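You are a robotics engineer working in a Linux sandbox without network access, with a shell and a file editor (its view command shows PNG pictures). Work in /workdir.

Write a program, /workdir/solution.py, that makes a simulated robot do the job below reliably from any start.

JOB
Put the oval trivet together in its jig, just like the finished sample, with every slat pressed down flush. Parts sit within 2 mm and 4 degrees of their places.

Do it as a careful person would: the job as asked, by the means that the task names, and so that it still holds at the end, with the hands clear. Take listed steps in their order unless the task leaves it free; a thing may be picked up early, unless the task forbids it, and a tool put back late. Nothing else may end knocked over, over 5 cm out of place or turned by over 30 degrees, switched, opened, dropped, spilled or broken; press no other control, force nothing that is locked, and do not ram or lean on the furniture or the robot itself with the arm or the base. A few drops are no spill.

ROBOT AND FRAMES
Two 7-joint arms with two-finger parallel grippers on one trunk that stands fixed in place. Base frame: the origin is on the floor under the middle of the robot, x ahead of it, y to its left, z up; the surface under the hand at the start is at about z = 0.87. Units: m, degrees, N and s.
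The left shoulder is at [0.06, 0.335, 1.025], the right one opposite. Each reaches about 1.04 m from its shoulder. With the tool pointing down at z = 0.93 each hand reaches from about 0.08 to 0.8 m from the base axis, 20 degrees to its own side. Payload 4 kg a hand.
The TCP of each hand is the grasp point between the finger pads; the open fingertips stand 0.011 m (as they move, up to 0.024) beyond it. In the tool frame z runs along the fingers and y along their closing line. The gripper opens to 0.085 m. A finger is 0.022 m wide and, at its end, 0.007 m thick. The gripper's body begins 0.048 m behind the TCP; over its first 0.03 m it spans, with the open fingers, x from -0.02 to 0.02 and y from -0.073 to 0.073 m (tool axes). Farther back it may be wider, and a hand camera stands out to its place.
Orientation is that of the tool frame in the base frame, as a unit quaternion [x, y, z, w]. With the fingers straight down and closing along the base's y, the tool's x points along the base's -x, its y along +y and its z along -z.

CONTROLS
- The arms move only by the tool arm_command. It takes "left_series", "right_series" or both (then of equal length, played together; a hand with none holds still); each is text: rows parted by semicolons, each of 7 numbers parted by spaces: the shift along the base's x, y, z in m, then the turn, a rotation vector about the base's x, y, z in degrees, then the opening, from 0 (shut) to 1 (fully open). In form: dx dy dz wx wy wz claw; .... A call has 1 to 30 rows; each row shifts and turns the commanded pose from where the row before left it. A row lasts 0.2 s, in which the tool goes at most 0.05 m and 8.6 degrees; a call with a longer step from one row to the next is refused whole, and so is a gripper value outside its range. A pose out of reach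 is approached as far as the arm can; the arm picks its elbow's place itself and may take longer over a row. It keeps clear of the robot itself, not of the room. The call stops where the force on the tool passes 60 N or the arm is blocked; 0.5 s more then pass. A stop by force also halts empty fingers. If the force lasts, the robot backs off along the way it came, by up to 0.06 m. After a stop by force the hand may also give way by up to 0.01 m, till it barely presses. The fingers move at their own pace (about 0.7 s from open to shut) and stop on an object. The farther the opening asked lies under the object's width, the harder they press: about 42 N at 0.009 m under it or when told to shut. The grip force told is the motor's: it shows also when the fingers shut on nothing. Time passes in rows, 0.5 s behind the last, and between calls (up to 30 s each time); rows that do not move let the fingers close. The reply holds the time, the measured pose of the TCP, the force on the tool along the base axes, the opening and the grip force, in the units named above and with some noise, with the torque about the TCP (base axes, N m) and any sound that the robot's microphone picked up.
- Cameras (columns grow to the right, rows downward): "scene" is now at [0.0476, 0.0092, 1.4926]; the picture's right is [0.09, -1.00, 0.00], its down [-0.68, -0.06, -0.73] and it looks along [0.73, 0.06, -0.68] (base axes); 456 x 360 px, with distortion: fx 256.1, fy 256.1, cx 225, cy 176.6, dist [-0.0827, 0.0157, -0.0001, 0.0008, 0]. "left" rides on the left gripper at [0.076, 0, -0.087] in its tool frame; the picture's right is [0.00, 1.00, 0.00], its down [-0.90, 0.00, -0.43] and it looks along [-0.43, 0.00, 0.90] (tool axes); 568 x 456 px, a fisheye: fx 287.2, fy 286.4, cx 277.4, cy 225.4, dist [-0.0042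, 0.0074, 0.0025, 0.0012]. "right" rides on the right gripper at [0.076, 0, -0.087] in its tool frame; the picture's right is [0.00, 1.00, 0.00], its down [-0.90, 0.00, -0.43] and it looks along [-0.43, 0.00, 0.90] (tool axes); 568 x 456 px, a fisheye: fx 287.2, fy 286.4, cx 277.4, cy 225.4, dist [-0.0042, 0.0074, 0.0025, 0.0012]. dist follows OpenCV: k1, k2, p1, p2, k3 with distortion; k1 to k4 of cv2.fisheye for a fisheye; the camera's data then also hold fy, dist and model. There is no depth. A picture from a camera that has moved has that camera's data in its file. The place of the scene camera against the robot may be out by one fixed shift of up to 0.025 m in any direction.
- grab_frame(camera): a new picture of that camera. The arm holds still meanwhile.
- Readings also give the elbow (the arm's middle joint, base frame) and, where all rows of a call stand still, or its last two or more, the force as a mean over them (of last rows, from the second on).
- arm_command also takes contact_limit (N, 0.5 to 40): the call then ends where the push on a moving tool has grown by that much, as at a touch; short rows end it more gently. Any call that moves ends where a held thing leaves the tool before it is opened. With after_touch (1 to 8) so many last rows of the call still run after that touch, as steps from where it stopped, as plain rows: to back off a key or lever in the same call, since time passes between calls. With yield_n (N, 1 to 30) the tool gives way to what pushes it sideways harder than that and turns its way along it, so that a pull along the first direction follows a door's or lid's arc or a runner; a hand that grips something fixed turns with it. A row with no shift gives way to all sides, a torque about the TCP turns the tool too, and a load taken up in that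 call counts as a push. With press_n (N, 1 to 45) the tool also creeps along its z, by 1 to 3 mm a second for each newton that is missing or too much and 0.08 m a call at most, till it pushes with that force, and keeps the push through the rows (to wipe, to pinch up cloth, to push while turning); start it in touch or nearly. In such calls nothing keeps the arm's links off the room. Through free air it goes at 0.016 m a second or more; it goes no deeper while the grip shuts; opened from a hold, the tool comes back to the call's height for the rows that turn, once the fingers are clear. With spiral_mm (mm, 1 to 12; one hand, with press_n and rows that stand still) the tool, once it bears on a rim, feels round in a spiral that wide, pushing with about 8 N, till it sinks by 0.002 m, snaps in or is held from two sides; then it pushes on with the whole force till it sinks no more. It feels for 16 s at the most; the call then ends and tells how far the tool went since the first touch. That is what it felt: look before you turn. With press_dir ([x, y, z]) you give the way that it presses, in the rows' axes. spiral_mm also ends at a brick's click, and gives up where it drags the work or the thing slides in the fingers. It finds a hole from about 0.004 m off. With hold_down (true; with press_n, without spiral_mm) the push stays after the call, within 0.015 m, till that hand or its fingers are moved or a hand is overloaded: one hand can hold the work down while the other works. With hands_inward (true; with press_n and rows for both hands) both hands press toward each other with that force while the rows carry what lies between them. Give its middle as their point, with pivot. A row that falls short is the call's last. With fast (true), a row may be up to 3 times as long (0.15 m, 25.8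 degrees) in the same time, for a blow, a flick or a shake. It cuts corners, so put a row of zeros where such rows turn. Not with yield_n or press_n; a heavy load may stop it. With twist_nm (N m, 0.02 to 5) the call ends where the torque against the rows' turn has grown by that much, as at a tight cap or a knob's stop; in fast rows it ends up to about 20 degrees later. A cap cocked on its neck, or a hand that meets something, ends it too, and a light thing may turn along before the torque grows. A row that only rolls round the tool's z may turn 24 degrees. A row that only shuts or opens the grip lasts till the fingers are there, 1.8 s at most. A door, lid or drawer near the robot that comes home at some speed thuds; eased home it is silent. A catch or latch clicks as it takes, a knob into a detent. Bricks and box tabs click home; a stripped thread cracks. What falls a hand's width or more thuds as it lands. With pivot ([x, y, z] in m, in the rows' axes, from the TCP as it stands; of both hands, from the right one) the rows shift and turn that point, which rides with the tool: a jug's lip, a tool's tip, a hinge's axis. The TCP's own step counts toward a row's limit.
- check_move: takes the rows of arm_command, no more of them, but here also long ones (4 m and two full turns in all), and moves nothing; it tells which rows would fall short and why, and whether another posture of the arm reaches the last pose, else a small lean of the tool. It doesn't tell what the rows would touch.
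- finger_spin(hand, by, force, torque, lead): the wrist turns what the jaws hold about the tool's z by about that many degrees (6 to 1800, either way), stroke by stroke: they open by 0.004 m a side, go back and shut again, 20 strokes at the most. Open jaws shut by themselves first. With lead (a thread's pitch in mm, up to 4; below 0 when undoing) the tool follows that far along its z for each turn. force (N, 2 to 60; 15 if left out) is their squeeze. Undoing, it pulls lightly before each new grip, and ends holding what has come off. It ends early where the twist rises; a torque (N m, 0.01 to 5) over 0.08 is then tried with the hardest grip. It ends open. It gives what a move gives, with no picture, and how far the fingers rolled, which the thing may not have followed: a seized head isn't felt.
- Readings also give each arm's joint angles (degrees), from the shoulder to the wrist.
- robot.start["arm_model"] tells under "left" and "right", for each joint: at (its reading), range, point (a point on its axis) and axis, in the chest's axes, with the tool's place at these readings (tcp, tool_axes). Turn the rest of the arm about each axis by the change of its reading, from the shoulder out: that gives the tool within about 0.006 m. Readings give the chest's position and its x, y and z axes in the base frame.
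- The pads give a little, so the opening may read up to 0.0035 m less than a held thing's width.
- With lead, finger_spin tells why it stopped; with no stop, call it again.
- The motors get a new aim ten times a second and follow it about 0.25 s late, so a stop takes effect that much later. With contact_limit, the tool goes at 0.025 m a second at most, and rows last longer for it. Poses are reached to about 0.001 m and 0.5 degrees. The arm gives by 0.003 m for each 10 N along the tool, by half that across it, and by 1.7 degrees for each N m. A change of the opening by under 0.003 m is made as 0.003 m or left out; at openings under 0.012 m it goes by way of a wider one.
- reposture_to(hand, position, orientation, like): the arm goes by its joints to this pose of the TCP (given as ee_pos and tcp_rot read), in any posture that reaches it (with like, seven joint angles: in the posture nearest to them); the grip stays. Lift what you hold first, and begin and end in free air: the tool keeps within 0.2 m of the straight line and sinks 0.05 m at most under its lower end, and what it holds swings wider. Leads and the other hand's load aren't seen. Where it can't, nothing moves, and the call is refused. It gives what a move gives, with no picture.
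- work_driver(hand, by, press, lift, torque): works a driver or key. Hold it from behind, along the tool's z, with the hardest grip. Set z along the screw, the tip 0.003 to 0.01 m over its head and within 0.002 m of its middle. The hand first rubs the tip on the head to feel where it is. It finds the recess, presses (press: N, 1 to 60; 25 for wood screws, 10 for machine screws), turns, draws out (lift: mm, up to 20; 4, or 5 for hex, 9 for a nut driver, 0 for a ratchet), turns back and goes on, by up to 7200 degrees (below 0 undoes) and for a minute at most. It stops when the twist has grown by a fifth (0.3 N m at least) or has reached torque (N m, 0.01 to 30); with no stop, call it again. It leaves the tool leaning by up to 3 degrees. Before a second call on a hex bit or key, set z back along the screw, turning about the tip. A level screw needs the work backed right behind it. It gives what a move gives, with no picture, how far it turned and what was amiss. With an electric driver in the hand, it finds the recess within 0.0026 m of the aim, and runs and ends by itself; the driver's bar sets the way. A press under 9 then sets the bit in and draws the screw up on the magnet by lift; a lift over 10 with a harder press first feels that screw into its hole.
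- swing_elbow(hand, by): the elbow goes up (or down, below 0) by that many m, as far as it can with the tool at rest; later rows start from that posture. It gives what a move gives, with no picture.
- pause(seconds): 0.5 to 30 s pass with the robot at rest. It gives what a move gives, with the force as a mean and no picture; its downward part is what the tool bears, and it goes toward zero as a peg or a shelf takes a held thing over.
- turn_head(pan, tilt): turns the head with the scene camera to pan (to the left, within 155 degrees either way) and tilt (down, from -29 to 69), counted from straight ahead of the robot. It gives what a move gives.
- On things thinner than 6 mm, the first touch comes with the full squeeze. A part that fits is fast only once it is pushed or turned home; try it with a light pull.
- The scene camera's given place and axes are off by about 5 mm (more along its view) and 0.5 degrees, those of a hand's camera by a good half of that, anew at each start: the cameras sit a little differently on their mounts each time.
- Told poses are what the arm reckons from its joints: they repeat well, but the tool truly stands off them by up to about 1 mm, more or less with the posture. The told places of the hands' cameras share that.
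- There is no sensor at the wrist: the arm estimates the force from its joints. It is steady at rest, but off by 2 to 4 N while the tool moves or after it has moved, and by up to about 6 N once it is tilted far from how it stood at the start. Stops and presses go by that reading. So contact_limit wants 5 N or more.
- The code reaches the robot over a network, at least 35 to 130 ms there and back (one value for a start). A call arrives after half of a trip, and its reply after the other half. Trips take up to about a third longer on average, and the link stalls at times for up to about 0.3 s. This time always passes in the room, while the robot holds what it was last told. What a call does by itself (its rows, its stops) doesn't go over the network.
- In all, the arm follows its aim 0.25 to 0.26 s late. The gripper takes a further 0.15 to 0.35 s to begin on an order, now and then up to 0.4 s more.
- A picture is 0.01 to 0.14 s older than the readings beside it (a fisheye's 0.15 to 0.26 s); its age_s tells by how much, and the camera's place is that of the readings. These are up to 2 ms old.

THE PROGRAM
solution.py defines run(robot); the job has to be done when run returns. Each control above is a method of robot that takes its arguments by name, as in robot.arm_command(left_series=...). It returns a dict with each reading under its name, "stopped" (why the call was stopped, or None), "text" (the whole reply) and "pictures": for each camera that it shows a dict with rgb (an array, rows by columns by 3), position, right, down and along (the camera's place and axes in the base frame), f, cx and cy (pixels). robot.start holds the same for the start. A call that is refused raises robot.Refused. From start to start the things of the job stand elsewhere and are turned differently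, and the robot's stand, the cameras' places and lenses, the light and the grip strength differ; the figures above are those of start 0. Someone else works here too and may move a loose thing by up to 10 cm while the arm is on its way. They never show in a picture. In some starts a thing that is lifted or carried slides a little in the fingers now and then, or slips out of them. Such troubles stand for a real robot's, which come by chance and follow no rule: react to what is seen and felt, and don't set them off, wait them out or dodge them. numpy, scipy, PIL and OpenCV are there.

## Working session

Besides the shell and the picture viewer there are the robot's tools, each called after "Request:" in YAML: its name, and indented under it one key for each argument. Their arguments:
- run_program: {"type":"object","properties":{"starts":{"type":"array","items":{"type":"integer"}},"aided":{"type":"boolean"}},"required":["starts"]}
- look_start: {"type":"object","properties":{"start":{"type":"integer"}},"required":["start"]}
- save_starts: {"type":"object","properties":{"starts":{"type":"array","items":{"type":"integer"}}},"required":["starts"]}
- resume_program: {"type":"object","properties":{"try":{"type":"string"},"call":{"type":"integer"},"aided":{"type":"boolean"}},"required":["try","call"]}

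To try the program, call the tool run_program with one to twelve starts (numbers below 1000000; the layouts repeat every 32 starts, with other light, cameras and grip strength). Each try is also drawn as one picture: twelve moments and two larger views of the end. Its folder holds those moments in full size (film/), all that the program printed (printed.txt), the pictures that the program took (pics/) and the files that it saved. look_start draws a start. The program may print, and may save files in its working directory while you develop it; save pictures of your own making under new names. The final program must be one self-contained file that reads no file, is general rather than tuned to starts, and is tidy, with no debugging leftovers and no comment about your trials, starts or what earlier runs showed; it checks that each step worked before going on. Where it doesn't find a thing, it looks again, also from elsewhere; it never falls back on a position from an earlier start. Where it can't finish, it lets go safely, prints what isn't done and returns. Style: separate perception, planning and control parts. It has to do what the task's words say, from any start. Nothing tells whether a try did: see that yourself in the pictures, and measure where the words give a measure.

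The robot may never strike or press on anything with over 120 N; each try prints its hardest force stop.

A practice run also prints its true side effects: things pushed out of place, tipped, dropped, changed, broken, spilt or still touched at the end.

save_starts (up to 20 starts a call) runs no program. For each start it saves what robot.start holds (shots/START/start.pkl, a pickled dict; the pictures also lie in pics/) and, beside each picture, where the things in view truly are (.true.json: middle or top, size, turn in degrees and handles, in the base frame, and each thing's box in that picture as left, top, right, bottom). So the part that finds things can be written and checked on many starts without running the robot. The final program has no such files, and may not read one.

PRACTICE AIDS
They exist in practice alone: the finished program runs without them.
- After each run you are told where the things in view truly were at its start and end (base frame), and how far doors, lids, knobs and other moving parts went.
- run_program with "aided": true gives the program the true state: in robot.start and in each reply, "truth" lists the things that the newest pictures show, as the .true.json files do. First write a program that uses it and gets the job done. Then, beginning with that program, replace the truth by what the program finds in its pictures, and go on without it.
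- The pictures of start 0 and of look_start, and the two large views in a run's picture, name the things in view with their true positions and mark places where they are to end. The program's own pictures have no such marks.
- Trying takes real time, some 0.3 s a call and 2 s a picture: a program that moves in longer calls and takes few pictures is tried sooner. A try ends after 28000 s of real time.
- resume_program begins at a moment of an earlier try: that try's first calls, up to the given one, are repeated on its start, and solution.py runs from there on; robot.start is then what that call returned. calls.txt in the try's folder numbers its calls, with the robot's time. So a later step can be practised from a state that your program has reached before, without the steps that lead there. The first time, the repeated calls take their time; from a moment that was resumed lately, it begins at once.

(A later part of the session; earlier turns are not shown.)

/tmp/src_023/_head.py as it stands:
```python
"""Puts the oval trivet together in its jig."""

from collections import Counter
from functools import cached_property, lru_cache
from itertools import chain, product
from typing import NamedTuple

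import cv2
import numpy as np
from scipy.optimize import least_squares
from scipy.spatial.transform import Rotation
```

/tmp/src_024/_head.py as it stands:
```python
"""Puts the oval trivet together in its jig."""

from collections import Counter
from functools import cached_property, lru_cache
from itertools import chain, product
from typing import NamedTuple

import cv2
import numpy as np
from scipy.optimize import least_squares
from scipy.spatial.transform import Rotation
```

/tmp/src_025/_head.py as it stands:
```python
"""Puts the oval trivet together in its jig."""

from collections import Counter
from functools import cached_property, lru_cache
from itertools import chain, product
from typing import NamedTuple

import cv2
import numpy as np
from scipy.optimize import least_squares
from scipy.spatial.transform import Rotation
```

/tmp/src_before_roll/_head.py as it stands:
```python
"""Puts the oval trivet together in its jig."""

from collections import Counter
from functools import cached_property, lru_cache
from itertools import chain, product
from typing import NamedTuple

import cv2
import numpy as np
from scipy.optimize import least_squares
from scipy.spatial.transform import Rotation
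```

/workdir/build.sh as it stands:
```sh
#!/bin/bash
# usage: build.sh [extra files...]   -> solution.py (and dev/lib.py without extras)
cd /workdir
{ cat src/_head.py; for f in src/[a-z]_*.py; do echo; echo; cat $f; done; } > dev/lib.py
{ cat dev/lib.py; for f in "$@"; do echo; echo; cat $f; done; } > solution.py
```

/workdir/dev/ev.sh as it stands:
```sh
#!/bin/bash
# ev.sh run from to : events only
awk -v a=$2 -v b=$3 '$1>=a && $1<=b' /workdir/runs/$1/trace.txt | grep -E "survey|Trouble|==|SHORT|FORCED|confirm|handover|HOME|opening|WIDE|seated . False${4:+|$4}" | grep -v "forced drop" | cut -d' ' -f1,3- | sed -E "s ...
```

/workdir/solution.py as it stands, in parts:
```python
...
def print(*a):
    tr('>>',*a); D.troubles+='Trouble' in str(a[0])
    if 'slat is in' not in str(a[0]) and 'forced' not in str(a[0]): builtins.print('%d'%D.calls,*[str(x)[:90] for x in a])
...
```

Request:
run_program:
  starts: [12,16]
  aided: true

```text
start 12: the program ran to its end; ended at 1780 s after 885 calls; force stops 0; side effects: none; picture: runs/028_start12/film.png
truly, at the start (base frame, m): short maple trivet slat middle [0.597, 0.378, 0.891], turned 79.0 degrees; purpleheart trivet slat middle [0.632, 0.29, 0.891], turned -99.0 degrees; long maple trivet slat middle [0.684, 0.282, 0.891], turned -99.0 degrees; short maple trivet slat middle [0.735, 0.274, 0.891], turned -99.0 degrees; long maple trivet slat middle [0.825, 0.296, 0.891], turned -76.0 degrees; long walnut trivet slat middle [0.715, -0.229, 0.891], turned 0.0 degrees; short walnut trivet slat middle [0.715, -0.271, 0.891], turned 0.0 degrees; cherry trivet slat middle [0.715, -0.313, 0.891], turned 0.0 degrees; padauk trivet slat middle [0.715, -0.355, 0.891], turned 0.0 degrees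; short walnut trivet slat middle [0.715, -0.397, 0.891], turned 0.0 degrees; long walnut trivet slat middle [0.715, -0.439, 0.891], turned 0.0 degrees; cherry trivet slat middle [0.715, -0.481, 0.891], turned 0.0 degrees
truly, at the end (base frame, m): short maple trivet slat middle [0.642, -0.05, 0.902], turned -90.0 degrees; purpleheart trivet slat middle [0.71, -0.05, 0.902], turned 90.0 degrees; long maple trivet slat middle [0.744, -0.05, 0.902], turned -90.0 degrees; short maple trivet slat middle [0.778, -0.05, 0.902], turned -90.0 degrees; long maple trivet slat middle [0.677, -0.05, 0.902], turned -90.0 degrees; long walnut trivet slat middle [0.71, -0.084, 0.902], turned 0.0 degrees; short walnut trivet slat middle [0.71, -0.152, 0.902], turned 0.0 degrees; cherry trivet slat middle [0.71, -0.118, 0.902], turned 0.0 degrees; padauk trivet slat middle [0.71, -0.05, 0.902], turned 0.0 degrees; short walnut trivet slat middle [0.71, 0.052, 0.902], turned 0.0 degrees; long walnut trivet slat middle [0.71, -0.016, 0.902], turned 0.0 degrees; cherry trivet slat middle [0.71, 0.018, 0.902], turned -180.0 degrees; second trivet parts board middle [0.715, -0.355, 0.877], turned -90.0 degrees; first trivet parts board middle [0.684, 0.282, 0.877], turned -99.0 degrees; wooden mallet middle [0.748, -0.56, 0.89], turned -88.0 degrees
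truly, parts that move: standing dowel slides from 0 (shut) to 21 (open) mm: 0 at the start, 0 to 0 on the way, 0 at the end
key (0.338, -0.575) 0.0
460 Trouble: the right arm was stopped: stopped in row 4 (right hand): the held thing left the
523 Trouble: the right arm was stopped: stopped in row 5 (right hand): the held thing left the
618 Trouble: the right arm was stopped: stopped in row 4 (right hand): the force on the tool c
637 Trouble: the right arm fell short of its pose.
655 Trouble: the right arm was stopped: stopped in row 4 (right hand): the force on the tool c
882 The trivet is together.
repostures 50
tops [0, 0, 0, 0, 0, 0, 0, 0, 0, 0, 0] tilts [0, 0, 0, 0, 0, 0, 0, 0, 0, 0, 1]

start 16: the program ran to its end; ended at 1234 s after 705 calls; force stops 0; side effects: none; picture: runs/028_start16/film.png
truly, at the start (base frame, m): short maple trivet slat middle [0.578, 0.328, 0.891], turned -90.0 degrees; purpleheart trivet slat middle [0.63, 0.328, 0.891], turned -90.0 degrees; long maple trivet slat middle [0.682, 0.328, 0.891], turned -90.0 degrees; short maple trivet slat middle [0.734, 0.329, 0.891], turned -90.0 degrees; long maple trivet slat middle [0.844, 0.356, 0.882], turned 95.0 degrees; long walnut trivet slat middle [0.715, -0.179, 0.891], turned 0.0 degrees; short walnut trivet slat middle [0.593, -0.263, 0.891], turned -82.0 degrees; cherry trivet slat middle [0.715, -0.263, 0.891], turned 0.0 degrees; padauk trivet slat middle [0.715, -0.305, 0.891], turned 0.0 degrees; short walnut trivet slat middle [0.715, -0.347, 0.891], turned 0.0 degrees; long walnut trivet slat middle [0.715, -0.389, 0.891], turned 0.0 degrees; cherry trivet slat middle [0.715, -0.431, 0.891], turned 0.0 degrees; air filter door middle [0.299,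 -0.84, 1.33], turned to 0.0 degrees (shut 0.0, open 110.0)
truly, at the end (base frame, m): short maple trivet slat middle [0.642, 0.0, 0.902], turned 90.0 degrees; purpleheart trivet slat middle [0.71, 0.0, 0.902], turned 90.0 degrees; long maple trivet slat middle [0.744, 0.0, 0.902], turned 90.0 degrees; short maple trivet slat middle [0.778, 0.0, 0.902], turned -90.0 degrees; long maple trivet slat middle [0.676, 0.0, 0.902], turned 90.0 degrees; long walnut trivet slat middle [0.71, -0.034, 0.902], turned 0.0 degrees; short walnut trivet slat middle [0.71, 0.102, 0.902], turned 180.0 degrees; cherry trivet slat middle [0.71, -0.068, 0.902], turned 0.0 degrees; padauk trivet slat middle [0.71, 0.0, 0.902], turned 0.0 degrees; short walnut trivet slat middle [0.71, -0.102, 0.902], turned 0.0 degrees; long walnut trivet slat middle [0.71, 0.034, 0.902], turned 0.0 degrees; cherry trivet slat middle [0.71, 0.068, 0.902], turned 0.0 degrees; first trivet parts board middle [0.683, 0.328, 0.877], turned -90.0 degrees; second trivet parts board middle [0.715, -0.305, 0.877], turned -90.0 degrees; wooden mallet middle [0.748, -0.51, 0.89], turned -88.0 degrees
truly, parts that move: air filter door turns from 0 (shut) to 110 (open) degrees: 0 at the start, 0 to 0 on the way, 0 at the end; standing dowel slides from 0 (shut) to 21 (open) mm: 0 at the start, 0 to 0 on the way, 0 at the end
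key (0.312, -0.567) 0.0
702 The trivet is together.
repostures 47
tops [0, 0, 0, 0, 0, 0, 0, 0, 0, 0, 0] tilts [0, 0, 0, 0, 0, 0, 0, 0, 1, 1, 1]
```

```bash
cd /workdir
for s in 12 16; do echo "#### $s"; awk '/==/{p=/tip [1-9]/} p' runs/028_start$s/trace.txt | cut -c1-130 | sed -E 's/ +/ /g' | grep -vE "jig |held|lined" | head -16; echo "posture lines: $(grep -c POSTURE runs/028_start$s/trace.txt)"; done; dev/ev.sh 028_start12 440 700
```

```text
#### 12
86 156s == short maple right tooth -17 lean 58 roll 0 op 26 cost 3.7 from [735.1 273.6 891.0] to 0 tip 5
93 177s confirm True (0.89 0.81 144) [-0.4 -1.3 0.1 -0.0 -0.2 -0.2] true-est [ 0.8 1.5 -0.2]
107 197s press 12: [-0.2 -0.9 6.6 0.3 0.2] F [-0.7 0.4 11.2] .....
109 200s press 24: [-0.1 -0.2 1.2 -0.1 0.4] F [-2.2 0.6 20.4] ....6
118 217s press 9: 0.1 F [0.6 3.1 8.1] ....2
120 219s press 18: -0.4 F [-1.5 1.7 17.3] ....0
126 227s press 9: -0.1 F [-0.1 1.3 8.0] ....1
128 229s press 18: -0.3 F [-2.0 0.7 17.2] ....1
131 233s >> The short maple slat is in (1 of 12).
posture lines: 0
#### 16
87 152s == short maple left tooth -17 lean 45 roll 6 op 26 cost 3.0 from [735.3 328.6 891.1] to 0 tip 5
94 173s confirm True (0.90 0.81 244) [-0.4 0.7 0.4 -0.8 0.1 0.1] true-est [ 0.9 0.6 -0.4]
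108 193s press 12: [-0.3 0.8 3.5 -0.9 0.1] F [-2.9 2.6 10.4] .....
110 195s press 24: [ 0.0 0.9 0.5 -1.1 0.1] F [-3.0 2.2 23.3] ....5
118 207s press 9: -0.2 F [1.7 0.3 9.1] ....0
120 209s press 18: -0.4 F [-0.8 1.4 17.4] ....0
126 217s press 9: -0.2 F [-2.0 0.6 8.8] ....1
128 219s press 18: -0.3 F [-1.8 -0.3 17.1] ....1
131 223s >> The short maple slat is in (1 of 12).
posture lines: 0
453 == cherry right t 17 l 35 r 0 op 26 c 0.3 from [715.6 -313 891] to 8 tip 0
456 confirm True (0.99 1.00 91) [-0.2 -0.2 -0.1 0 0 0.1] true-est [-0.4 0.1 0]
460 !! right in row 4 (right hand): the held thing left the tool
473 survey [714.9 -314] new ['cherry [715 -313 891] h0 q0'] 
473 == cherry right t 17 l 35 r 0 op 26 c 0.3 from [715.3 -313 891] to 8 tip 0
476 confirm True (1.00 1.00 91) [0 -0.1 -0.1 0 0 0.1] true-est [-0.4 0 0.1]
516 == cherry right t 17 l 35 r 0 op 26 c 0.5 from [715.4 -481.4 891.1] to 9 tip 0
519 confirm True (0.92 1.00 91) [-0 0 -0.1 -0 0 -0.1] true-est [0.5 -0.5 0.1]
523 !! right in row 5 (right hand): the held thing left the tool
537 survey [715 -481.8] new ['cherry [715 -529 877] h0 q3'] 
537 == short walnut right t 17 l 35 r 0 op 26 c 0.3 from [715.6 -270.8 891] to 10 tip 0
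540 confirm True (0.96 1.00 69) [-0.4 -0.9 0.1 -0 -0 -0.1] true-est [-0.2 0.7 -0.1]
573 == short walnut right t 17 l 35 r 0 op 26 c 0.5 from [715.7 -396.9 891] to 11 tip 0
576 confirm True (0.86 1.00 100) [-0.5 -0.9 0 -0.1 -0 -0] true-est [-0.2 0.8 -0]
613 == cherry right t -17 l 25 r 0 op 38 c 4.4 from [715.2 -528.5 877.5] to [550.6 -50.1 876] tip 0
616 confirm True (0.92 0.89 163) [-0 0.4 -0.1 -0 -0.1 -0.1] true-est [-0.2 1.1 -0.4]
618 !! right in row 4 (right hand): CONTACT
631 survey [715.2 -528.5] new ['cherry [715 -528 878] h-180 q1'] 
631 == cherry right t 51 l 15 r 0 op 38 c 6.1 from [715.2 -528.5 877.8] to [550.6 -50.1 876] tip 0
634 confirm True (0.86 0.80 133) [-0.2 -0.2 -0.2 0 0.2 0] true-est [0.4 -1.6 -0.3]
637 SHORT [760.6 -528.4 922.4] [1.3 1.8 -3.8 -0.2 -0.1 0] slack 39 [-17.4, 54.6, 1.4, 43.4, -6, 68.1, 19.8]
637 !! right arm fell short of its pose.
650 survey [715.2 -528.5] new ['cherry [715 -528 878] h0 q3'] 
650 == cherry right t -51 l 35 r 0 op 38 c 6.1 from [715.3 -528.5 877.5] to [550.6 -50.1 876] tip 0
653 confirm True (0.91 0.90 159) [-0.6 0.1 -0.3 -0 -0.2 -0.1] true-est [0.3 1.4 -0.2]
655 !! right in row 4 (right hand): CONTACT
666 survey [715.3 -528.5] new ['cherry [715 -529 877] h0 q3'] 
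666 == DRAG cherry right [-170 -0.7 0] 6.4
683 survey [545.4 -529.6] new ['cherry [547 -529 877] h-0 q3'] 
683 == cherry right t -17 l 25 r 0 op 38 c 5 from [546.7 -529.5 876.9] to [550.6 -50.1 876] tip 0
686 confirm True (0.87 0.88 165) [-0.5 0 0.5 -0 -0.2 -0.1] true-est [-0.2 0.9 -0]
691 handover ('0.7', ([380, -100, 950, 23.4, 33.4, 106.1]), 'left', '-51')
```

```bash
cd /workdir; ./build.sh; rm -rf /tmp/src_029; cp -r src /tmp/src_029; diff -r /tmp/src_025 src; wc -l solution.py; awk 'length>120' solution.py | wc -l; grep -nE "truth|pickle|open\(|trace|TODO|start [0-9]" solution.py; python3 -c "
import importlib.util as u; s=u.spec_from_file_location('s','solution.py'); m=u.module_from_spec(s); s.loader.exec_module(m); print(m.run)"; ls runs | sed -E 's/.*_start//' | sort -n | uniq | tr '\n' ' '
```

```text
diff -r /tmp/src_025/f_planning.py src/f_planning.py
250c250,253
<         """The cheapest way for one hand to bring a slat to one of the (cost, pose) goals."""
---
>         """The cheapest way for one hand to bring a slat to one of the (cost, pose) goals.
> 
>         A hand that leans far is spared wide swings, on which its wrist would pass the dead point.
>         """
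260c263
<                 cost += pick.cost + abs(swing) / 200
---
>                 cost += pick.cost + abs(swing) / 200 + (abs(swing) > 100.0) * max(grip.lean - 35, 0) / 8
283,284c286,293
<         """The cheapest way to bring one of the slats straight into a slot."""
<         return cheapest(self.best_transfer(slat, [(0.0, self.bench.place_of(slot))], slot)
---
>         """The cheapest way to bring one of the slats straight into a slot.
> 
>         The pockets let a lower slat go in tipped a little toward the robot, which spares the arm some reach.
>         """
>         foot = self.bench.place_of(slot) @ moved(z=-HEIGHT / 2)
>         goals = [(cost, foot @ turned("x", roll) @ moved(z=HEIGHT / 2))
>                  for cost, roll in (((0.0, 0),) if slot.kind.upper else ((0.0, 0), (1.0, 5), (2.0, 7)))]
>         return cheapest(self.best_transfer(slat, goals, slot)
1916 solution.py
0
<function run at 0x7f6d5fa0ab60>
0 1 2 3 4 5 6 7 8 9 10 11 12 13 14 15 16 17 18 19 20 21 22 23 24 25 26 27 28 29 30 31 36 40 44 
```

Request:
run_program:
  starts: [48,58,60,76,99,105,132,179,222,257]
  aided: false

```text
start 48: the program ran to its end; ended at 1290 s after 713 calls; force stops 0; side effects: none; picture: runs/029_start48/film.png
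truly, at the start (base frame, m): short maple trivet slat middle [0.578, 0.328, 0.891], turned -90.0 degrees; purpleheart trivet slat middle [0.63, 0.328, 0.891], turned -90.0 degrees; long maple trivet slat middle [0.682, 0.328, 0.891], turned -90.0 degrees; short maple trivet slat middle [0.734, 0.329, 0.891], turned -90.0 degrees; long maple trivet slat middle [0.844, 0.356, 0.882], turned 95.0 degrees; long walnut trivet slat middle [0.715, -0.179, 0.891], turned 0.0 degrees; short walnut trivet slat middle [0.593, -0.263, 0.891], turned -82.0 degrees; cherry trivet slat middle [0.715, -0.263, 0.891], turned 0.0 degrees; padauk trivet slat middle [0.715, -0.305, 0.891], turned 0.0 degrees; short walnut trivet slat middle [0.715, -0.347, 0.891], turned 0.0 degrees; long walnut trivet slat middle [0.715, -0.389, 0.891], turned 0.0 degrees; cherry trivet slat middle [0.715, -0.431, 0.891], turned 0.0 degrees; air filter door middle [0.299, -0.84, 1.33], turned to 0.0 degrees (shut 0.0, open 110.0)
truly, at the end (base frame, m): short maple trivet slat middle [0.642, 0.0, 0.902], turned 90.0 degrees; purpleheart trivet slat middle [0.71, 0.0, 0.902], turned 90.0 degrees; long maple trivet slat middle [0.744, 0.0, 0.902], turned 90.0 degrees; short maple trivet slat middle [0.778, 0.0, 0.902], turned -90.0 degrees; long maple trivet slat middle [0.676, 0.0, 0.902], turned 90.0 degrees; long walnut trivet slat middle [0.71, -0.034, 0.902], turned 0.0 degrees; short walnut trivet slat middle [0.71, 0.102, 0.902], turned -180.0 degrees; cherry trivet slat middle [0.71, -0.068, 0.902], turned 0.0 degrees; padauk trivet slat middle [0.71, 0.0, 0.902], turned 0.0 degrees; short walnut trivet slat middle [0.71, -0.102, 0.902], turned 0.0 degrees; long walnut trivet slat middle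 [0.71, 0.034, 0.902], turned 0.0 degrees; cherry trivet slat middle [0.71, 0.068, 0.902], turned 0.0 degrees; first trivet parts board middle [0.682, 0.328, 0.877], turned -90.0 degrees; second trivet parts board middle [0.715, -0.305, 0.877], turned -90.0 degrees; wooden mallet middle [0.748, -0.51, 0.89], turned -88.0 degrees
truly, parts that move: air filter door turns from 0 (shut) to 110 (open) degrees: 0 at the start, 0 to 0 on the way, 0 at the end; standing dowel slides from 0 (shut) to 21 (open) mm: 0 at the start, 0 to 0 on the way, 0 at the end
The short maple slat is in (1 of 12).
The long maple slat is in (2 of 12).
The purpleheart slat is in (3 of 12).
The long maple slat is in (4 of 12).
The short maple slat is in (5 of 12).
The padauk slat is in (6 of 12).
The long walnut slat is in (7 of 12).
The long walnut slat is in (8 of 12).
The cherry slat is in (9 of 12).
The cherry slat is in (10 of 12).
The short walnut slat is in (11 of 12).
The short walnut slat is in (12 of 12).
The trivet is together.

start 58: the program ran to its end; ended at 1592 s after 827 calls; force stops 0; side effects: none; picture: runs/029_start58/film.png
truly, at the start (base frame, m): short maple trivet slat middle [0.585, 0.367, 0.891], turned -85.0 degrees; purpleheart trivet slat middle [0.637, 0.371, 0.891], turned -85.0 degrees; long maple trivet slat middle [0.689, 0.375, 0.891], turned -85.0 degrees; short maple trivet slat middle [0.74, 0.38, 0.891], turned -85.0 degrees; long maple trivet slat middle [0.792, 0.384, 0.891], turned -85.0 degrees; long walnut trivet slat middle [0.715, -0.129, 0.891], turned 0.0 degrees; short walnut trivet slat middle [0.715, -0.171, 0.891], turned 0.0 degrees; cherry trivet slat middle [0.715, -0.213, 0.891], turned 0.0 degrees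; padauk trivet slat middle [0.715, -0.255, 0.891], turned 0.0 degrees; short walnut trivet slat middle [0.715, -0.297, 0.891], turned 0.0 degrees; long walnut trivet slat middle [0.715, -0.339, 0.891], turned 0.0 degrees; cherry trivet slat middle [0.715, -0.381, 0.891], turned 0.0 degrees; trivet jig middle [0.71, 0.05, 0.884], turned -90.0 degrees; first trivet parts board middle [0.689, 0.375, 0.877], turned -85.0 degrees
truly, at the end (base frame, m): short maple trivet slat middle [0.642, 0.05, 0.902], turned -90.0 degrees; purpleheart trivet slat middle [0.71, 0.05, 0.902], turned 90.0 degrees; long maple trivet slat middle [0.744, 0.05, 0.902], turned 90.0 degrees; short maple trivet slat middle [0.778, 0.05, 0.902], turned -90.0 degrees; long maple trivet slat middle [0.676, 0.05, 0.902], turned -90.0 degrees; long walnut trivet slat middle [0.71, 0.016, 0.902], turned 0.0 degrees; short walnut trivet slat middle [0.71, -0.052, 0.902], turned 0.0 degrees; cherry trivet slat middle [0.71, -0.018, 0.902], turned 0.0 degrees; padauk trivet slat middle [0.71, 0.05, 0.902], turned 0.0 degrees; short walnut trivet slat middle [0.71, 0.152, 0.902], turned 0.0 degrees; long walnut trivet slat middle [0.71, 0.084, 0.902], turned 0.0 degrees; cherry trivet slat middle [0.71, 0.118, 0.902], turned 0.0 degrees; first trivet parts board middle [0.69, 0.376, 0.877], turned -86.0 degrees; second trivet parts board middle [0.715, -0.254, 0.877], turned -90.0 degrees; wooden mallet middle [0.748, -0.46, 0.89], turned -88.0 degrees
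truly, parts that move: standing dowel slides from 0 (shut) to 21 (open) mm: 0 at the start, 0 to 0 on the way, 0 at the end; standing screw slides from 0 (shut) to 20 (open) mm: 0 at the start, 0 to 0 on the way, 0 at the end
The short maple slat is in (1 of 12).
The long maple slat is in (2 of 12).
The purpleheart slat is in (3 of 12).
The long maple slat is in (4 of 12).
Trouble: the left arm was stopped: stopped in row 5 (left hand): the held thing left the tool; the commanded pose is now the measured one.
Trouble: the right arm was stopped: stopped in row 5 (right hand): the held thing left the tool; the commanded pose is now the measured one.
Trouble: the right arm was stopped: stopped in row 6 (right hand): the held thing left the tool; the commanded pose is now the measured one.
Trouble: the right arm was stopped: stopped in row 3 (right hand): the held thing left the tool; the commanded pose is now the measured one.
The short maple slat is in (5 of 12).
The padauk slat is in (6 of 12).
The long walnut slat is in (7 of 12).
The long walnut slat is in (8 of 12).
The cherry slat is in (9 of 12).
The cherry slat is in (10 of 12).
The short walnut slat is in (11 of 12).
The short walnut slat is in (12 of 12).
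The trivet is together.

start 60: the program ran to its end; ended at 1261 s after 672 calls; force stops 0; side effects: none; picture: runs/029_start60/film.png
truly, at the start (base frame, m): short maple trivet slat middle [0.592, 0.237, 0.891], turned -89.0 degrees; purpleheart trivet slat middle [0.644, 0.238, 0.891], turned -89.0 degrees; long maple trivet slat middle [0.696, 0.239, 0.891], turned -89.0 degrees; short maple trivet slat middle [0.748, 0.24, 0.891], turned -89.0 degrees; long maple trivet slat middle [0.833, 0.236, 0.891], turned -82.0 degrees; long walnut trivet slat middle [0.715, -0.279, 0.891], turned 0.0 degrees; short walnut trivet slat middle [0.715, -0.321, 0.891], turned 0.0 degrees; cherry trivet slat middle [0.715, -0.363, 0.891], turned 0.0 degrees; padauk trivet slat middle [0.715, -0.405, 0.891], turned 0.0 degrees; short walnut trivet slat middle [0.715, -0.447, 0.891], turned 0.0 degrees; long walnut trivet slat middle [0.715, -0.489, 0.891], turned 0.0 degrees; cherry trivet slat middle [0.715, -0.531, 0.891], turned 0.0 degrees; extraction hood middle [0.2, 0.942, 1.131], turned to -0.0 degrees (shut 0.0, open 60.0)
truly, at the end (base frame, m): short maple trivet slat middle [0.778, -0.1, 0.902], turned -90.0 degrees; purpleheart trivet slat middle [0.71, -0.1, 0.902], turned -90.0 degrees; long maple trivet slat middle [0.744, -0.1, 0.902], turned -90.0 degrees; short maple trivet slat middle [0.642, -0.1, 0.902], turned -90.0 degrees; long maple trivet slat middle [0.676, -0.1, 0.902], turned -90.0 degrees; long walnut trivet slat middle [0.71, -0.134, 0.902], turned 0.0 degrees; short walnut trivet slat middle [0.71, -0.202, 0.902], turned 0.0 degrees; cherry trivet slat middle [0.71, -0.168, 0.902], turned 0.0 degrees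; padauk trivet slat middle [0.71, -0.1, 0.902], turned 0.0 degrees; short walnut trivet slat middle [0.71, 0.002, 0.902], turned 0.0 degrees; long walnut trivet slat middle [0.71, -0.066, 0.902], turned 0.0 degrees; cherry trivet slat middle [0.71, -0.032, 0.902], turned 0.0 degrees; second trivet parts board middle [0.715, -0.405, 0.877], turned -90.0 degrees; first trivet parts board middle [0.696, 0.239, 0.877], turned -89.0 degrees; wooden mallet middle [0.748, -0.61, 0.89], turned -88.0 degrees
truly, parts that move: extraction hood turns from 0 (shut) to 60 (open) degrees: -0 at the start, -0 to -0 on the way, -0 at the end; standing dowel slides from 0 (shut) to 21 (open) mm: 0 at the start, 0 to 0 on the way, 0 at the end; standing screw slides from 0 (shut) to 20 (open) mm: 0 at the start, 0 to 0 on the way, 0 at the end
The short maple slat is in (1 of 12).
The long maple slat is in (2 of 12).
The purpleheart slat is in (3 of 12).
The long maple slat is in (4 of 12).
The short maple slat is in (5 of 12).
The padauk slat is in (6 of 12).
The long walnut slat is in (7 of 12).
Trouble: the right arm was stopped: stopped in row 9 (right hand): the held thing left the tool; the commanded pose is now the measured one.
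The cherry slat is in (8 of 12).
The cherry slat is in (9 of 12).
The short walnut slat is in (10 of 12).
The short walnut slat is in (11 of 12).
The long walnut slat is in (12 of 12).
The trivet is together.

start 76: the program ran to its end; ended at 1239 s after 688 calls; force stops 0; side effects: none; picture: runs/029_start76/film.png
truly, at the start (base frame, m): short maple trivet slat middle [0.597, 0.378, 0.891], turned 79.0 degrees; purpleheart trivet slat middle [0.632, 0.29, 0.891], turned -99.0 degrees; long maple trivet slat middle [0.684, 0.282, 0.891], turned -99.0 degrees; short maple trivet slat middle [0.735, 0.274, 0.891], turned -99.0 degrees; long maple trivet slat middle [0.825, 0.296, 0.891], turned -76.0 degrees; long walnut trivet slat middle [0.715, -0.229, 0.891], turned 0.0 degrees; short walnut trivet slat middle [0.715, -0.271, 0.891], turned 0.0 degrees; cherry trivet slat middle [0.715, -0.313, 0.891], turned 0.0 degrees; padauk trivet slat middle [0.715, -0.355, 0.891], turned 0.0 degrees; short walnut trivet slat middle [0.715, -0.397, 0.891], turned 0.0 degrees; long walnut trivet slat middle [0.715, -0.439, 0.891], turned 0.0 degrees; cherry trivet slat middle [0.715, -0.481, 0.891], turned 0.0 degrees; air filter door middle [0.299, -0.89, 1.33], turned to 0.0 degrees (shut 0.0, open 110.0); first trivet parts board middle [0.684, 0.282, 0.877], turned -99.0 degrees; trivet jig middle [0.71, -0.05, 0.884], turned -90.0 degrees
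truly, at the end (base frame, m): short maple trivet slat middle [0.642, -0.05, 0.902], turned -90.0 degrees; purpleheart trivet slat middle [0.71, -0.05, 0.902], turned 90.0 degrees; long maple trivet slat middle [0.744, -0.05, 0.902], turned -90.0 degrees; short maple trivet slat middle [0.778, -0.05, 0.902], turned -90.0 degrees; long maple trivet slat middle [0.676, -0.05, 0.902], turned -90.0 degrees; long walnut trivet slat middle [0.71, -0.084, 0.902], turned 0.0 degrees; short walnut trivet slat middle [0.71, -0.152, 0.902], turned 0.0 degrees; cherry trivet slat middle [0.71, -0.118, 0.902], turned 0.0 degrees; padauk trivet slat middle [0.71, -0.05, 0.902], turned 0.0 degrees; short walnut trivet slat middle [0.71, 0.052, 0.902], turned 0.0 degrees; long walnut trivet slat middle [0.71, -0.016, 0.902], turned 0.0 degrees; cherry trivet slat middle [0.71, 0.018, 0.902], turned 0.0 degrees; second trivet parts board middle [0.715, -0.354, 0.877], turned -90.0 degrees; first trivet parts board middle [0.684, 0.282, 0.877], turned -99.0 degrees; wooden mallet middle [0.748, -0.56, 0.89], turned -88.0 degrees
truly, parts that move: air filter door turns from 0 (shut) to 110 (open) degrees: 0 at the start, 0 to 0 on the way, 0 at the end; standing dowel slides from 0 (shut) to 21 (open) mm: 0 at the start, 0 to 0 on the way, 0 at the end
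The short maple slat is in (1 of 12).
The long maple slat is in (2 of 12).
The purpleheart slat is in (3 of 12).
The long maple slat is in (4 of 12).
The short maple slat is in (5 of 12).
The padauk slat is in (6 of 12).
The long walnut slat is in (7 of 12).
The long walnut slat is in (8 of 12).
The cherry slat is in (9 of 12).
The cherry slat is in (10 of 12).
The short walnut slat is in (11 of 12).
The short walnut slat is in (12 of 12).
The trivet is together.

start 99: the program ran to its end; ended at 1165 s after 617 calls; force stops 0; side effects: none; picture: runs/029_start99/film.png
truly, at the start (base frame, m): short maple trivet slat middle [0.427, 0.226, 0.891], turned -81.0 degrees; purpleheart trivet slat middle [0.478, 0.234, 0.891], turned -81.0 degrees; long maple trivet slat middle [0.53, 0.242, 0.891], turned -81.0 degrees; short maple trivet slat middle [0.581, 0.25, 0.891], turned -81.0 degrees; long maple trivet slat middle [0.632, 0.258, 0.891], turned -81.0 degrees; long walnut trivet slat middle [0.561, -0.277, 0.891], turned -1.0 degrees; short walnut trivet slat middle [0.648, -0.317, 0.891], turned 178.0 degrees; cherry trivet slat middle [0.56, -0.361, 0.891], turned -1.0 degrees; padauk trivet slat middle [0.56, -0.403, 0.891], turned -1.0 degrees; short walnut trivet slat middle [0.559, -0.445, 0.891], turned -1.0 degrees; long walnut trivet slat middle [0.559, -0.487, 0.891], turned -1.0 degrees; cherry trivet slat middle [0.558, -0.529, 0.891], turned -1.0 degrees; first trivet parts board middle [0.53, 0.242, 0.877], turned -81.0 degrees; trivet jig middle [0.56, -0.1, 0.884], turned -90.0 degrees
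truly, at the end (base frame, m): short maple trivet slat middle [0.628, -0.1, 0.902], turned -90.0 degrees; purpleheart trivet slat middle [0.56, -0.1, 0.902], turned -90.0 degrees; long maple trivet slat middle [0.594, -0.1, 0.902], turned -90.0 degrees; short maple trivet slat middle [0.492, -0.1, 0.902], turned -90.0 degrees; long maple trivet slat middle [0.526, -0.1, 0.902], turned 90.0 degrees; long walnut trivet slat middle [0.56, -0.134, 0.902], turned 0.0 degrees; short walnut trivet slat middle [0.56, -0.202, 0.903], turned 180.0 degrees; cherry trivet slat middle [0.56, -0.032, 0.902], turned 0.0 degrees; padauk trivet slat middle [0.56, -0.1, 0.902], turned 0.0 degrees; short walnut trivet slat middle [0.56, 0.002, 0.902], turned 0.0 degrees; long walnut trivet slat middle [0.56, -0.066, 0.902], turned 0.0 degrees; cherry trivet slat middle [0.56, -0.168, 0.902], turned 0.0 degrees; second trivet parts board middle [0.56, -0.403, 0.877], turned -91.0 degrees; wooden mallet middle [0.598, -0.61, 0.89], turned -88.0 degrees; first trivet parts board middle [0.53, 0.242, 0.877], turned -81.0 degrees; glue bottle middle [0.77, 0.55, 0.959], turned -70.0 degrees
truly, parts that move: standing dowel slides from 0 (shut) to 21 (open) mm: 0 at the start, 0 to 0 on the way, 0 at the end
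The short maple slat is in (1 of 12).
The long maple slat is in (2 of 12).
The purpleheart slat is in (3 of 12).
The long maple slat is in (4 of 12).
The short maple slat is in (5 of 12).
The padauk slat is in (6 of 12).
The long walnut slat is in (7 of 12).
The long walnut slat is in (8 of 12).
The cherry slat is in (9 of 12).
The cherry slat is in (10 of 12).
The short walnut slat is in (11 of 12).
The short walnut slat is in (12 of 12).
The trivet is together.

start 105: the program ran to its end; ended at 1230 s after 669 calls; force stops 1, the hardest at 60 N; side effects: none; picture: runs/029_start105/film.png
truly, at the start (base frame, m): short maple trivet slat middle [0.532, 0.313, 0.891], turned -84.0 degrees; purpleheart trivet slat middle [0.613, 0.305, 0.891], turned -90.0 degrees; long maple trivet slat middle [0.665, 0.305, 0.891], turned -90.0 degrees; short maple trivet slat middle [0.717, 0.305, 0.891], turned -90.0 degrees; long maple trivet slat middle [0.769, 0.305, 0.891], turned -90.0 degrees; long walnut trivet slat middle [0.665, -0.179, 0.891], turned 0.0 degrees; short walnut trivet slat middle [0.804, -0.192, 0.891], turned -79.0 degrees; cherry trivet slat middle [0.665, -0.263, 0.891], turned 0.0 degrees; padauk trivet slat middle [0.665, -0.305, 0.891], turned 0.0 degrees; short walnut trivet slat middle [0.665, -0.347, 0.891], turned 0.0 degrees; long walnut trivet slat middle [0.665, -0.389, 0.891], turned 0.0 degrees; cherry trivet slat middle [0.665, -0.431, 0.891], turned 0.0 degrees; first trivet parts board middle [0.665, 0.305, 0.877], turned -90.0 degrees; trivet jig middle [0.66, 0.0, 0.884], turned -90.0 degrees
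truly, at the end (base frame, m): short maple trivet slat middle [0.592, 0.0, 0.902], turned -90.0 degrees; purpleheart trivet slat middle [0.66, 0.0, 0.902], turned 90.0 degrees; long maple trivet slat middle [0.626, 0.0, 0.902], turned 90.0 degrees; short maple trivet slat middle [0.728, 0.0, 0.902], turned -90.0 degrees; long maple trivet slat middle [0.694, 0.0, 0.902], turned -90.0 degrees; long walnut trivet slat middle [0.66, -0.034, 0.902], turned 0.0 degrees; short walnut trivet slat middle [0.66, 0.102, 0.902], turned 0.0 degrees; cherry trivet slat middle [0.66, -0.068, 0.902], turned 0.0 degrees; padauk trivet slat middle [0.66, 0.0, 0.902], turned 0.0 degrees; short walnut trivet slat middle [0.66, -0.102, 0.902], turned 0.0 degrees; long walnut trivet slat middle [0.66, 0.034, 0.902], turned 0.0 degrees; cherry trivet slat middle [0.66, 0.068, 0.902], turned 0.0 degrees; first trivet parts board middle [0.665, 0.305, 0.877], turned -90.0 degrees; second trivet parts board middle [0.665, -0.305, 0.877], turned -90.0 degrees; wooden mallet middle [0.698, -0.51, 0.89], turned -88.0 degrees; glue bottle middle [0.87, 0.65, 0.959], turned -70.0 degrees
truly, parts that move: standing dowel slides from 0 (shut) to 21 (open) mm: 0 at the start, 0 to 0 on the way, 0 at the end; standing screw slides from 0 (shut) to 20 (open) mm: 0 at the start, 0 to 0 on the way, 0 at the end
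The short maple slat is in (1 of 12).
The long maple slat is in (2 of 12).
The purpleheart slat is in (3 of 12).
The long maple slat is in (4 of 12).
The short maple slat is in (5 of 12).
The padauk slat is in (6 of 12).
The long walnut slat is in (7 of 12).
The long walnut slat is in (8 of 12).
The cherry slat is in (9 of 12).
The cherry slat is in (10 of 12).
The short walnut slat is in (11 of 12).
The short walnut slat is in (12 of 12).
The trivet is together.

start 132: the program ran to its end; ended at 1206 s after 678 calls; force stops 1, the hardest at 61 N; side effects: none; picture: runs/029_start132/film.png
truly, at the start (base frame, m): short maple trivet slat middle [0.578, 0.255, 0.891], turned -90.0 degrees; purpleheart trivet slat middle [0.63, 0.255, 0.891], turned -90.0 degrees; long maple trivet slat middle [0.682, 0.255, 0.891], turned -90.0 degrees; short maple trivet slat middle [0.805, 0.156, 0.891], turned 86.0 degrees; long maple trivet slat middle [0.786, 0.254, 0.891], turned -90.0 degrees; long walnut trivet slat middle [0.665, -0.229, 0.891], turned 0.0 degrees; short walnut trivet slat middle [0.665, -0.271, 0.891], turned 0.0 degrees; cherry trivet slat middle [0.665, -0.313, 0.891], turned 0.0 degrees; padauk trivet slat middle [0.665, -0.355, 0.891], turned 0.0 degrees; short walnut trivet slat middle [0.665, -0.397, 0.891], turned 0.0 degrees; long walnut trivet slat middle [0.665, -0.439, 0.891], turned 0.0 degrees; cherry trivet slat middle [0.665, -0.481, 0.891], turned 0.0 degrees; air filter door middle [0.249, -0.89, 1.33], turned to 0.0 degrees (shut 0.0, open 110.0)
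truly, at the end (base frame, m): short maple trivet slat middle [0.728, -0.05, 0.902], turned -90.0 degrees; purpleheart trivet slat middle [0.66, -0.05, 0.902], turned 90.0 degrees; long maple trivet slat middle [0.694, -0.05, 0.902], turned 90.0 degrees; short maple trivet slat middle [0.592, -0.05, 0.902], turned 90.0 degrees; long maple trivet slat middle [0.627, -0.05, 0.902], turned -90.0 degrees; long walnut trivet slat middle [0.66, -0.084, 0.902], turned 0.0 degrees; short walnut trivet slat middle [0.66, -0.152, 0.902], turned 0.0 degrees; cherry trivet slat middle [0.66, 0.018, 0.902], turned 0.0 degrees; padauk trivet slat middle [0.66, -0.05, 0.902], turned 0.0 degrees; short walnut trivet slat middle [0.66, 0.052, 0.902], turned 0.0 degrees; long walnut trivet slat middle [0.66, -0.016, 0.902], turned 0.0 degrees; cherry trivet slat middle [0.66, -0.118, 0.902], turned 0.0 degrees; second trivet parts board middle [0.665, -0.355, 0.877], turned -90.0 degrees; wooden mallet middle [0.698, -0.56, 0.89], turned -88.0 degrees; first trivet parts board middle [0.683, 0.255, 0.877], turned -90.0 degrees; glue bottle middle [0.87, 0.6, 0.959], turned -70.0 degrees
truly, parts that move: air filter door turns from 0 (shut) to 110 (open) degrees: 0 at the start, 0 to 0 on the way, 0 at the end; standing dowel slides from 0 (shut) to 21 (open) mm: 0 at the start, 0 to 0 on the way, 0 at the end; standing screw slides from 0 (shut) to 20 (open) mm: 0 at the start, 0 to 0 on the way, 0 at the end
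The short maple slat is in (1 of 12).
The long maple slat is in (2 of 12).
The purpleheart slat is in (3 of 12).
The long maple slat is in (4 of 12).
The short maple slat is in (5 of 12).
The padauk slat is in (6 of 12).
The long walnut slat is in (7 of 12).
The long walnut slat is in (8 of 12).
The cherry slat is in (9 of 12).
The cherry slat is in (10 of 12).
The short walnut slat is in (11 of 12).
The short walnut slat is in (12 of 12).
The trivet is together.

start 179: the program ran to its end; ended at 1115 s after 620 calls; force stops 0; side effects: none; picture: runs/029_start179/film.png
truly, at the start (base frame, m): short maple trivet slat middle [0.523, 0.331, 0.891], turned -84.0 degrees; purpleheart trivet slat middle [0.575, 0.337, 0.891], turned -84.0 degrees; long maple trivet slat middle [0.626, 0.343, 0.891], turned -84.0 degrees; short maple trivet slat middle [0.554, 0.275, 0.891], turned -83.0 degrees; long maple trivet slat middle [0.73, 0.354, 0.891], turned -84.0 degrees; long walnut trivet slat middle [0.615, -0.179, 0.891], turned 0.0 degrees; short walnut trivet slat middle [0.615, -0.221, 0.891], turned 0.0 degrees; cherry trivet slat middle [0.615, -0.263, 0.891], turned 0.0 degrees; padauk trivet slat middle [0.615, -0.305, 0.891], turned 0.0 degrees; short walnut trivet slat middle [0.615, -0.347, 0.891], turned 0.0 degrees; long walnut trivet slat middle [0.615, -0.389, 0.891], turned 0.0 degrees; cherry trivet slat middle [0.615, -0.431, 0.891], turned 0.0 degrees; trivet jig middle [0.61, 0.0, 0.884], turned -90.0 degrees; first trivet parts board middle [0.626, 0.343, 0.877], turned -84.0 degrees; second trivet parts board middle [0.615, -0.305, 0.877], turned -90.0 degrees
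truly, at the end (base frame, m): short maple trivet slat middle [0.678, 0.0, 0.902], turned -90.0 degrees; purpleheart trivet slat middle [0.61, 0.0, 0.902], turned -90.0 degrees; long maple trivet slat middle [0.576, 0.0, 0.902], turned -90.0 degrees; short maple trivet slat middle [0.542, 0.0, 0.902], turned -90.0 degrees; long maple trivet slat middle [0.644, 0.0, 0.902], turned -90.0 degrees; long walnut trivet slat middle [0.61, -0.034, 0.902], turned 0.0 degrees; short walnut trivet slat middle [0.61, -0.102, 0.902], turned 0.0 degrees; cherry trivet slat middle [0.61, -0.068, 0.902], turned 0.0 degrees; padauk trivet slat middle [0.61, 0.0, 0.902], turned 0.0 degrees; short walnut trivet slat middle [0.61, 0.102, 0.902], turned 0.0 degrees; long walnut trivet slat middle [0.61, 0.034, 0.902], turned 0.0 degrees; cherry trivet slat middle [0.61, 0.068, 0.902], turned 0.0 degrees; first trivet parts board middle [0.626, 0.343, 0.877], turned -84.0 degrees; second trivet parts board middle [0.615, -0.305, 0.877], turned -90.0 degrees; wooden mallet middle [0.648, -0.51, 0.89], turned -88.0 degrees; glue bottle middle [0.82, 0.65, 0.959], turned -70.0 degrees
truly, parts that move: standing dowel slides from 0 (shut) to 21 (open) mm: 0 at the start, 0 to 0 on the way, 0 at the end
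The short maple slat is in (1 of 12).
The long maple slat is in (2 of 12).
The purpleheart slat is in (3 of 12).
The long maple slat is in (4 of 12).
The short maple slat is in (5 of 12).
The padauk slat is in (6 of 12).
The long walnut slat is in (7 of 12).
The long walnut slat is in (8 of 12).
The cherry slat is in (9 of 12).
The cherry slat is in (10 of 12).
The short walnut slat is in (11 of 12).
The short walnut slat is in (12 of 12).
The trivet is together.

start 222: the program ran to its end; ended at 1280 s after 677 calls; force stops 0; side effects: none; picture: runs/029_start222/film.png
truly, at the start (base frame, m): short maple trivet slat middle [0.428, 0.218, 0.891], turned -76.0 degrees; purpleheart trivet slat middle [0.478, 0.231, 0.891], turned -76.0 degrees; long maple trivet slat middle [0.529, 0.243, 0.891], turned -76.0 degrees; short maple trivet slat middle [0.579, 0.256, 0.891], turned -76.0 degrees; long maple trivet slat middle [0.65, 0.332, 0.891], turned -75.0 degrees; long walnut trivet slat middle [0.565, -0.279, 0.891], turned 0.0 degrees; short walnut trivet slat middle [0.565, -0.321, 0.891], turned 0.0 degrees; cherry trivet slat middle [0.565, -0.363, 0.891], turned 0.0 degrees; padauk trivet slat middle [0.565, -0.405, 0.891], turned 0.0 degrees; short walnut trivet slat middle [0.565, -0.447, 0.891], turned 0.0 degrees; long walnut trivet slat middle [0.565, -0.489, 0.891], turned 0.0 degrees; cherry trivet slat middle [0.565, -0.531, 0.891], turned 0.0 degrees; first trivet parts board middle [0.529, 0.243, 0.877], turned -76.0 degrees; trivet jig middle [0.56, -0.1, 0.884], turned -90.0 degrees
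truly, at the end (base frame, m): short maple trivet slat middle [0.628, -0.1, 0.902], turned -90.0 degrees; purpleheart trivet slat middle [0.56, -0.1, 0.902], turned -90.0 degrees; long maple trivet slat middle [0.594, -0.1, 0.902], turned -90.0 degrees; short maple trivet slat middle [0.492, -0.1, 0.902], turned -90.0 degrees; long maple trivet slat middle [0.526, -0.1, 0.902], turned 90.0 degrees; long walnut trivet slat middle [0.56, -0.134, 0.902], turned 0.0 degrees; short walnut trivet slat middle [0.56, -0.202, 0.902], turned 0.0 degrees; cherry trivet slat middle [0.56, -0.032, 0.902], turned 0.0 degrees; padauk trivet slat middle [0.56, -0.1, 0.902], turned 0.0 degrees; short walnut trivet slat middle [0.56, 0.002, 0.902], turned 0.0 degrees; long walnut trivet slat middle [0.56, -0.066, 0.902], turned 0.0 degrees; cherry trivet slat middle [0.56, -0.168, 0.902], turned 0.0 degrees; second trivet parts board middle [0.565, -0.405, 0.877], turned -90.0 degrees; wooden mallet middle [0.598, -0.61, 0.89], turned -88.0 degrees; first trivet parts board middle [0.529, 0.243, 0.877], turned -76.0 degrees; glue bottle middle [0.77, 0.55, 0.959], turned -70.0 degrees
truly, parts that move: standing dowel slides from 0 (shut) to 21 (open) mm: 0 at the start, 0 to 0 on the way, 0 at the end
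The short maple slat is in (1 of 12).
Trouble: the right arm was stopped: stopped in row 5 (right hand): the held thing left the tool; the commanded pose is now the measured one.
The long maple slat is in (2 of 12).
The purpleheart slat is in (3 of 12).
The long maple slat is in (4 of 12).
The short maple slat is in (5 of 12).
The padauk slat is in (6 of 12).
The long walnut slat is in (7 of 12).
The long walnut slat is in (8 of 12).
The cherry slat is in (9 of 12).
The cherry slat is in (10 of 12).
The short walnut slat is in (11 of 12).
The short walnut slat is in (12 of 12).
The trivet is together.

start 257: the program ran to its end; ended at 1137 s after 646 calls; force stops 0; side effects: none; picture: runs/029_start257/film.png
truly, at the start (base frame, m): short maple trivet slat middle [0.493, 0.432, 0.891], turned -94.0 degrees; purpleheart trivet slat middle [0.565, 0.366, 0.891], turned -89.0 degrees; long maple trivet slat middle [0.617, 0.366, 0.891], turned -89.0 degrees; short maple trivet slat middle [0.669, 0.367, 0.891], turned -89.0 degrees; long maple trivet slat middle [0.744, 0.445, 0.891], turned 97.0 degrees; long walnut trivet slat middle [0.615, -0.129, 0.891], turned 0.0 degrees; short walnut trivet slat middle [0.532, -0.165, 0.891], turned -10.0 degrees; cherry trivet slat middle [0.615, -0.213, 0.891], turned 0.0 degrees; padauk trivet slat middle [0.615, -0.255, 0.891], turned 0.0 degrees; short walnut trivet slat middle [0.615, -0.297, 0.891], turned 0.0 degrees; long walnut trivet slat middle [0.615, -0.339, 0.891], turned 0.0 degrees; cherry trivet slat middle [0.615, -0.381, 0.891], turned 0.0 degrees; first trivet parts board middle [0.617, 0.366, 0.877], turned -89.0 degrees; trivet jig middle [0.61, 0.05, 0.884], turned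 -90.0 degrees; second trivet parts board middle [0.615, -0.255, 0.877], turned -90.0 degrees
truly, at the end (base frame, m): short maple trivet slat middle [0.678, 0.05, 0.902], turned 90.0 degrees; purpleheart trivet slat middle [0.61, 0.05, 0.902], turned -90.0 degrees; long maple trivet slat middle [0.576, 0.05, 0.902], turned -90.0 degrees; short maple trivet slat middle [0.542, 0.05, 0.902], turned -90.0 degrees; long maple trivet slat middle [0.644, 0.05, 0.902], turned 90.0 degrees; long walnut trivet slat middle [0.61, 0.016, 0.902], turned 0.0 degrees; short walnut trivet slat middle [0.61, -0.052, 0.902], turned 0.0 degrees; cherry trivet slat middle [0.61, -0.018, 0.902], turned 0.0 degrees; padauk trivet slat middle [0.61, 0.05, 0.902], turned 0.0 degrees; short walnut trivet slat middle [0.61, 0.152, 0.902], turned 0.0 degrees; long walnut trivet slat middle [0.61, 0.084, 0.902], turned 0.0 degrees; cherry trivet slat middle [0.61, 0.118, 0.902], turned 0.0 degrees; first trivet parts board middle [0.617, 0.366, 0.877], turned -89.0 degrees; wooden mallet middle [0.648, -0.46, 0.89], turned -88.0 degrees; second trivet parts board middle [0.615, -0.255, 0.877], turned -90.0 degrees; glue bottle middle [0.82, 0.7, 0.959], turned -70.0 degrees
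truly, parts that move: standing dowel slides from 0 (shut) to 21 (open) mm: 0 at the start, 0 to 0 on the way, 0 at the end
The short maple slat is in (1 of 12).
The long maple slat is in (2 of 12).
The purpleheart slat is in (3 of 12).
The long maple slat is in (4 of 12).
The short maple slat is in (5 of 12).
The padauk slat is in (6 of 12).
The long walnut slat is in (7 of 12).
The long walnut slat is in (8 of 12).
The cherry slat is in (9 of 12).
The cherry slat is in (10 of 12).
The short walnut slat is in (11 of 12).
The short walnut slat is in (12 of 12).
The trivet is together.
```

```bash
cd /workdir
cmp solution.py runs/029_start48/solution.py && echo same; cat dev/cmp.py; for s in 105 132; do echo == $s; head -3 runs/029_start$s/calls.txt; grep -viE "^[0-9]+ [0-9.]+ s (arm_command|grab_frame|reposture_to)$" runs/029_start$s/calls.txt | cut -c1-160 | head -20; ls runs/029_start$s/film; done
```

```text
same
import sys,glob,os,cv2,numpy as np
ims=[]
for run in sys.argv[1:]:
    P=sorted([p for p in glob.glob('/workdir/runs/%s/pics/*.png'%run) if 'scene' not in p],key=lambda p:int(os.path.basename(p).split('_')[0]))
    k=-7 if os.path.exists('/workdir/runs/%s/trace.txt'%run) else -5
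    im=cv2.imread(P[k])[0:330,120:450]; im=cv2.resize(im,None,fx=1.3,fy=1.3,interpolation=cv2.INTER_CUBIC); cv2.putText(im,run,(5,20),0,0.6,(255,255,255),2); ims.append(im)
while len(ims)%3: ims.append(0*ims[0])
cv2.imwrite('/tmp/m.png',np.vstack([np.hstack(ims[i:i+3]) for i in range(0,len(ims),3)]))
== 105
1 7.4 s reposture_to
2 16.4 s reposture_to
3 18.6 s arm_command
00_0s.png
01_42s.png
02_89s.png
03_133s.png
04_193s.png
05_271s.png
06_419s.png
07_579s.png
08_721s.png
09_854s.png
10_1054s.png
11_1230s.png
== 132
1 7.0 s reposture_to
2 14.5 s reposture_to
3 16.7 s arm_command
00_0s.png
01_39s.png
02_86s.png
03_129s.png
04_192s.png
05_269s.png
06_419s.png
07_579s.png
08_713s.png
09_834s.png
10_1041s.png
11_1206s.png
```

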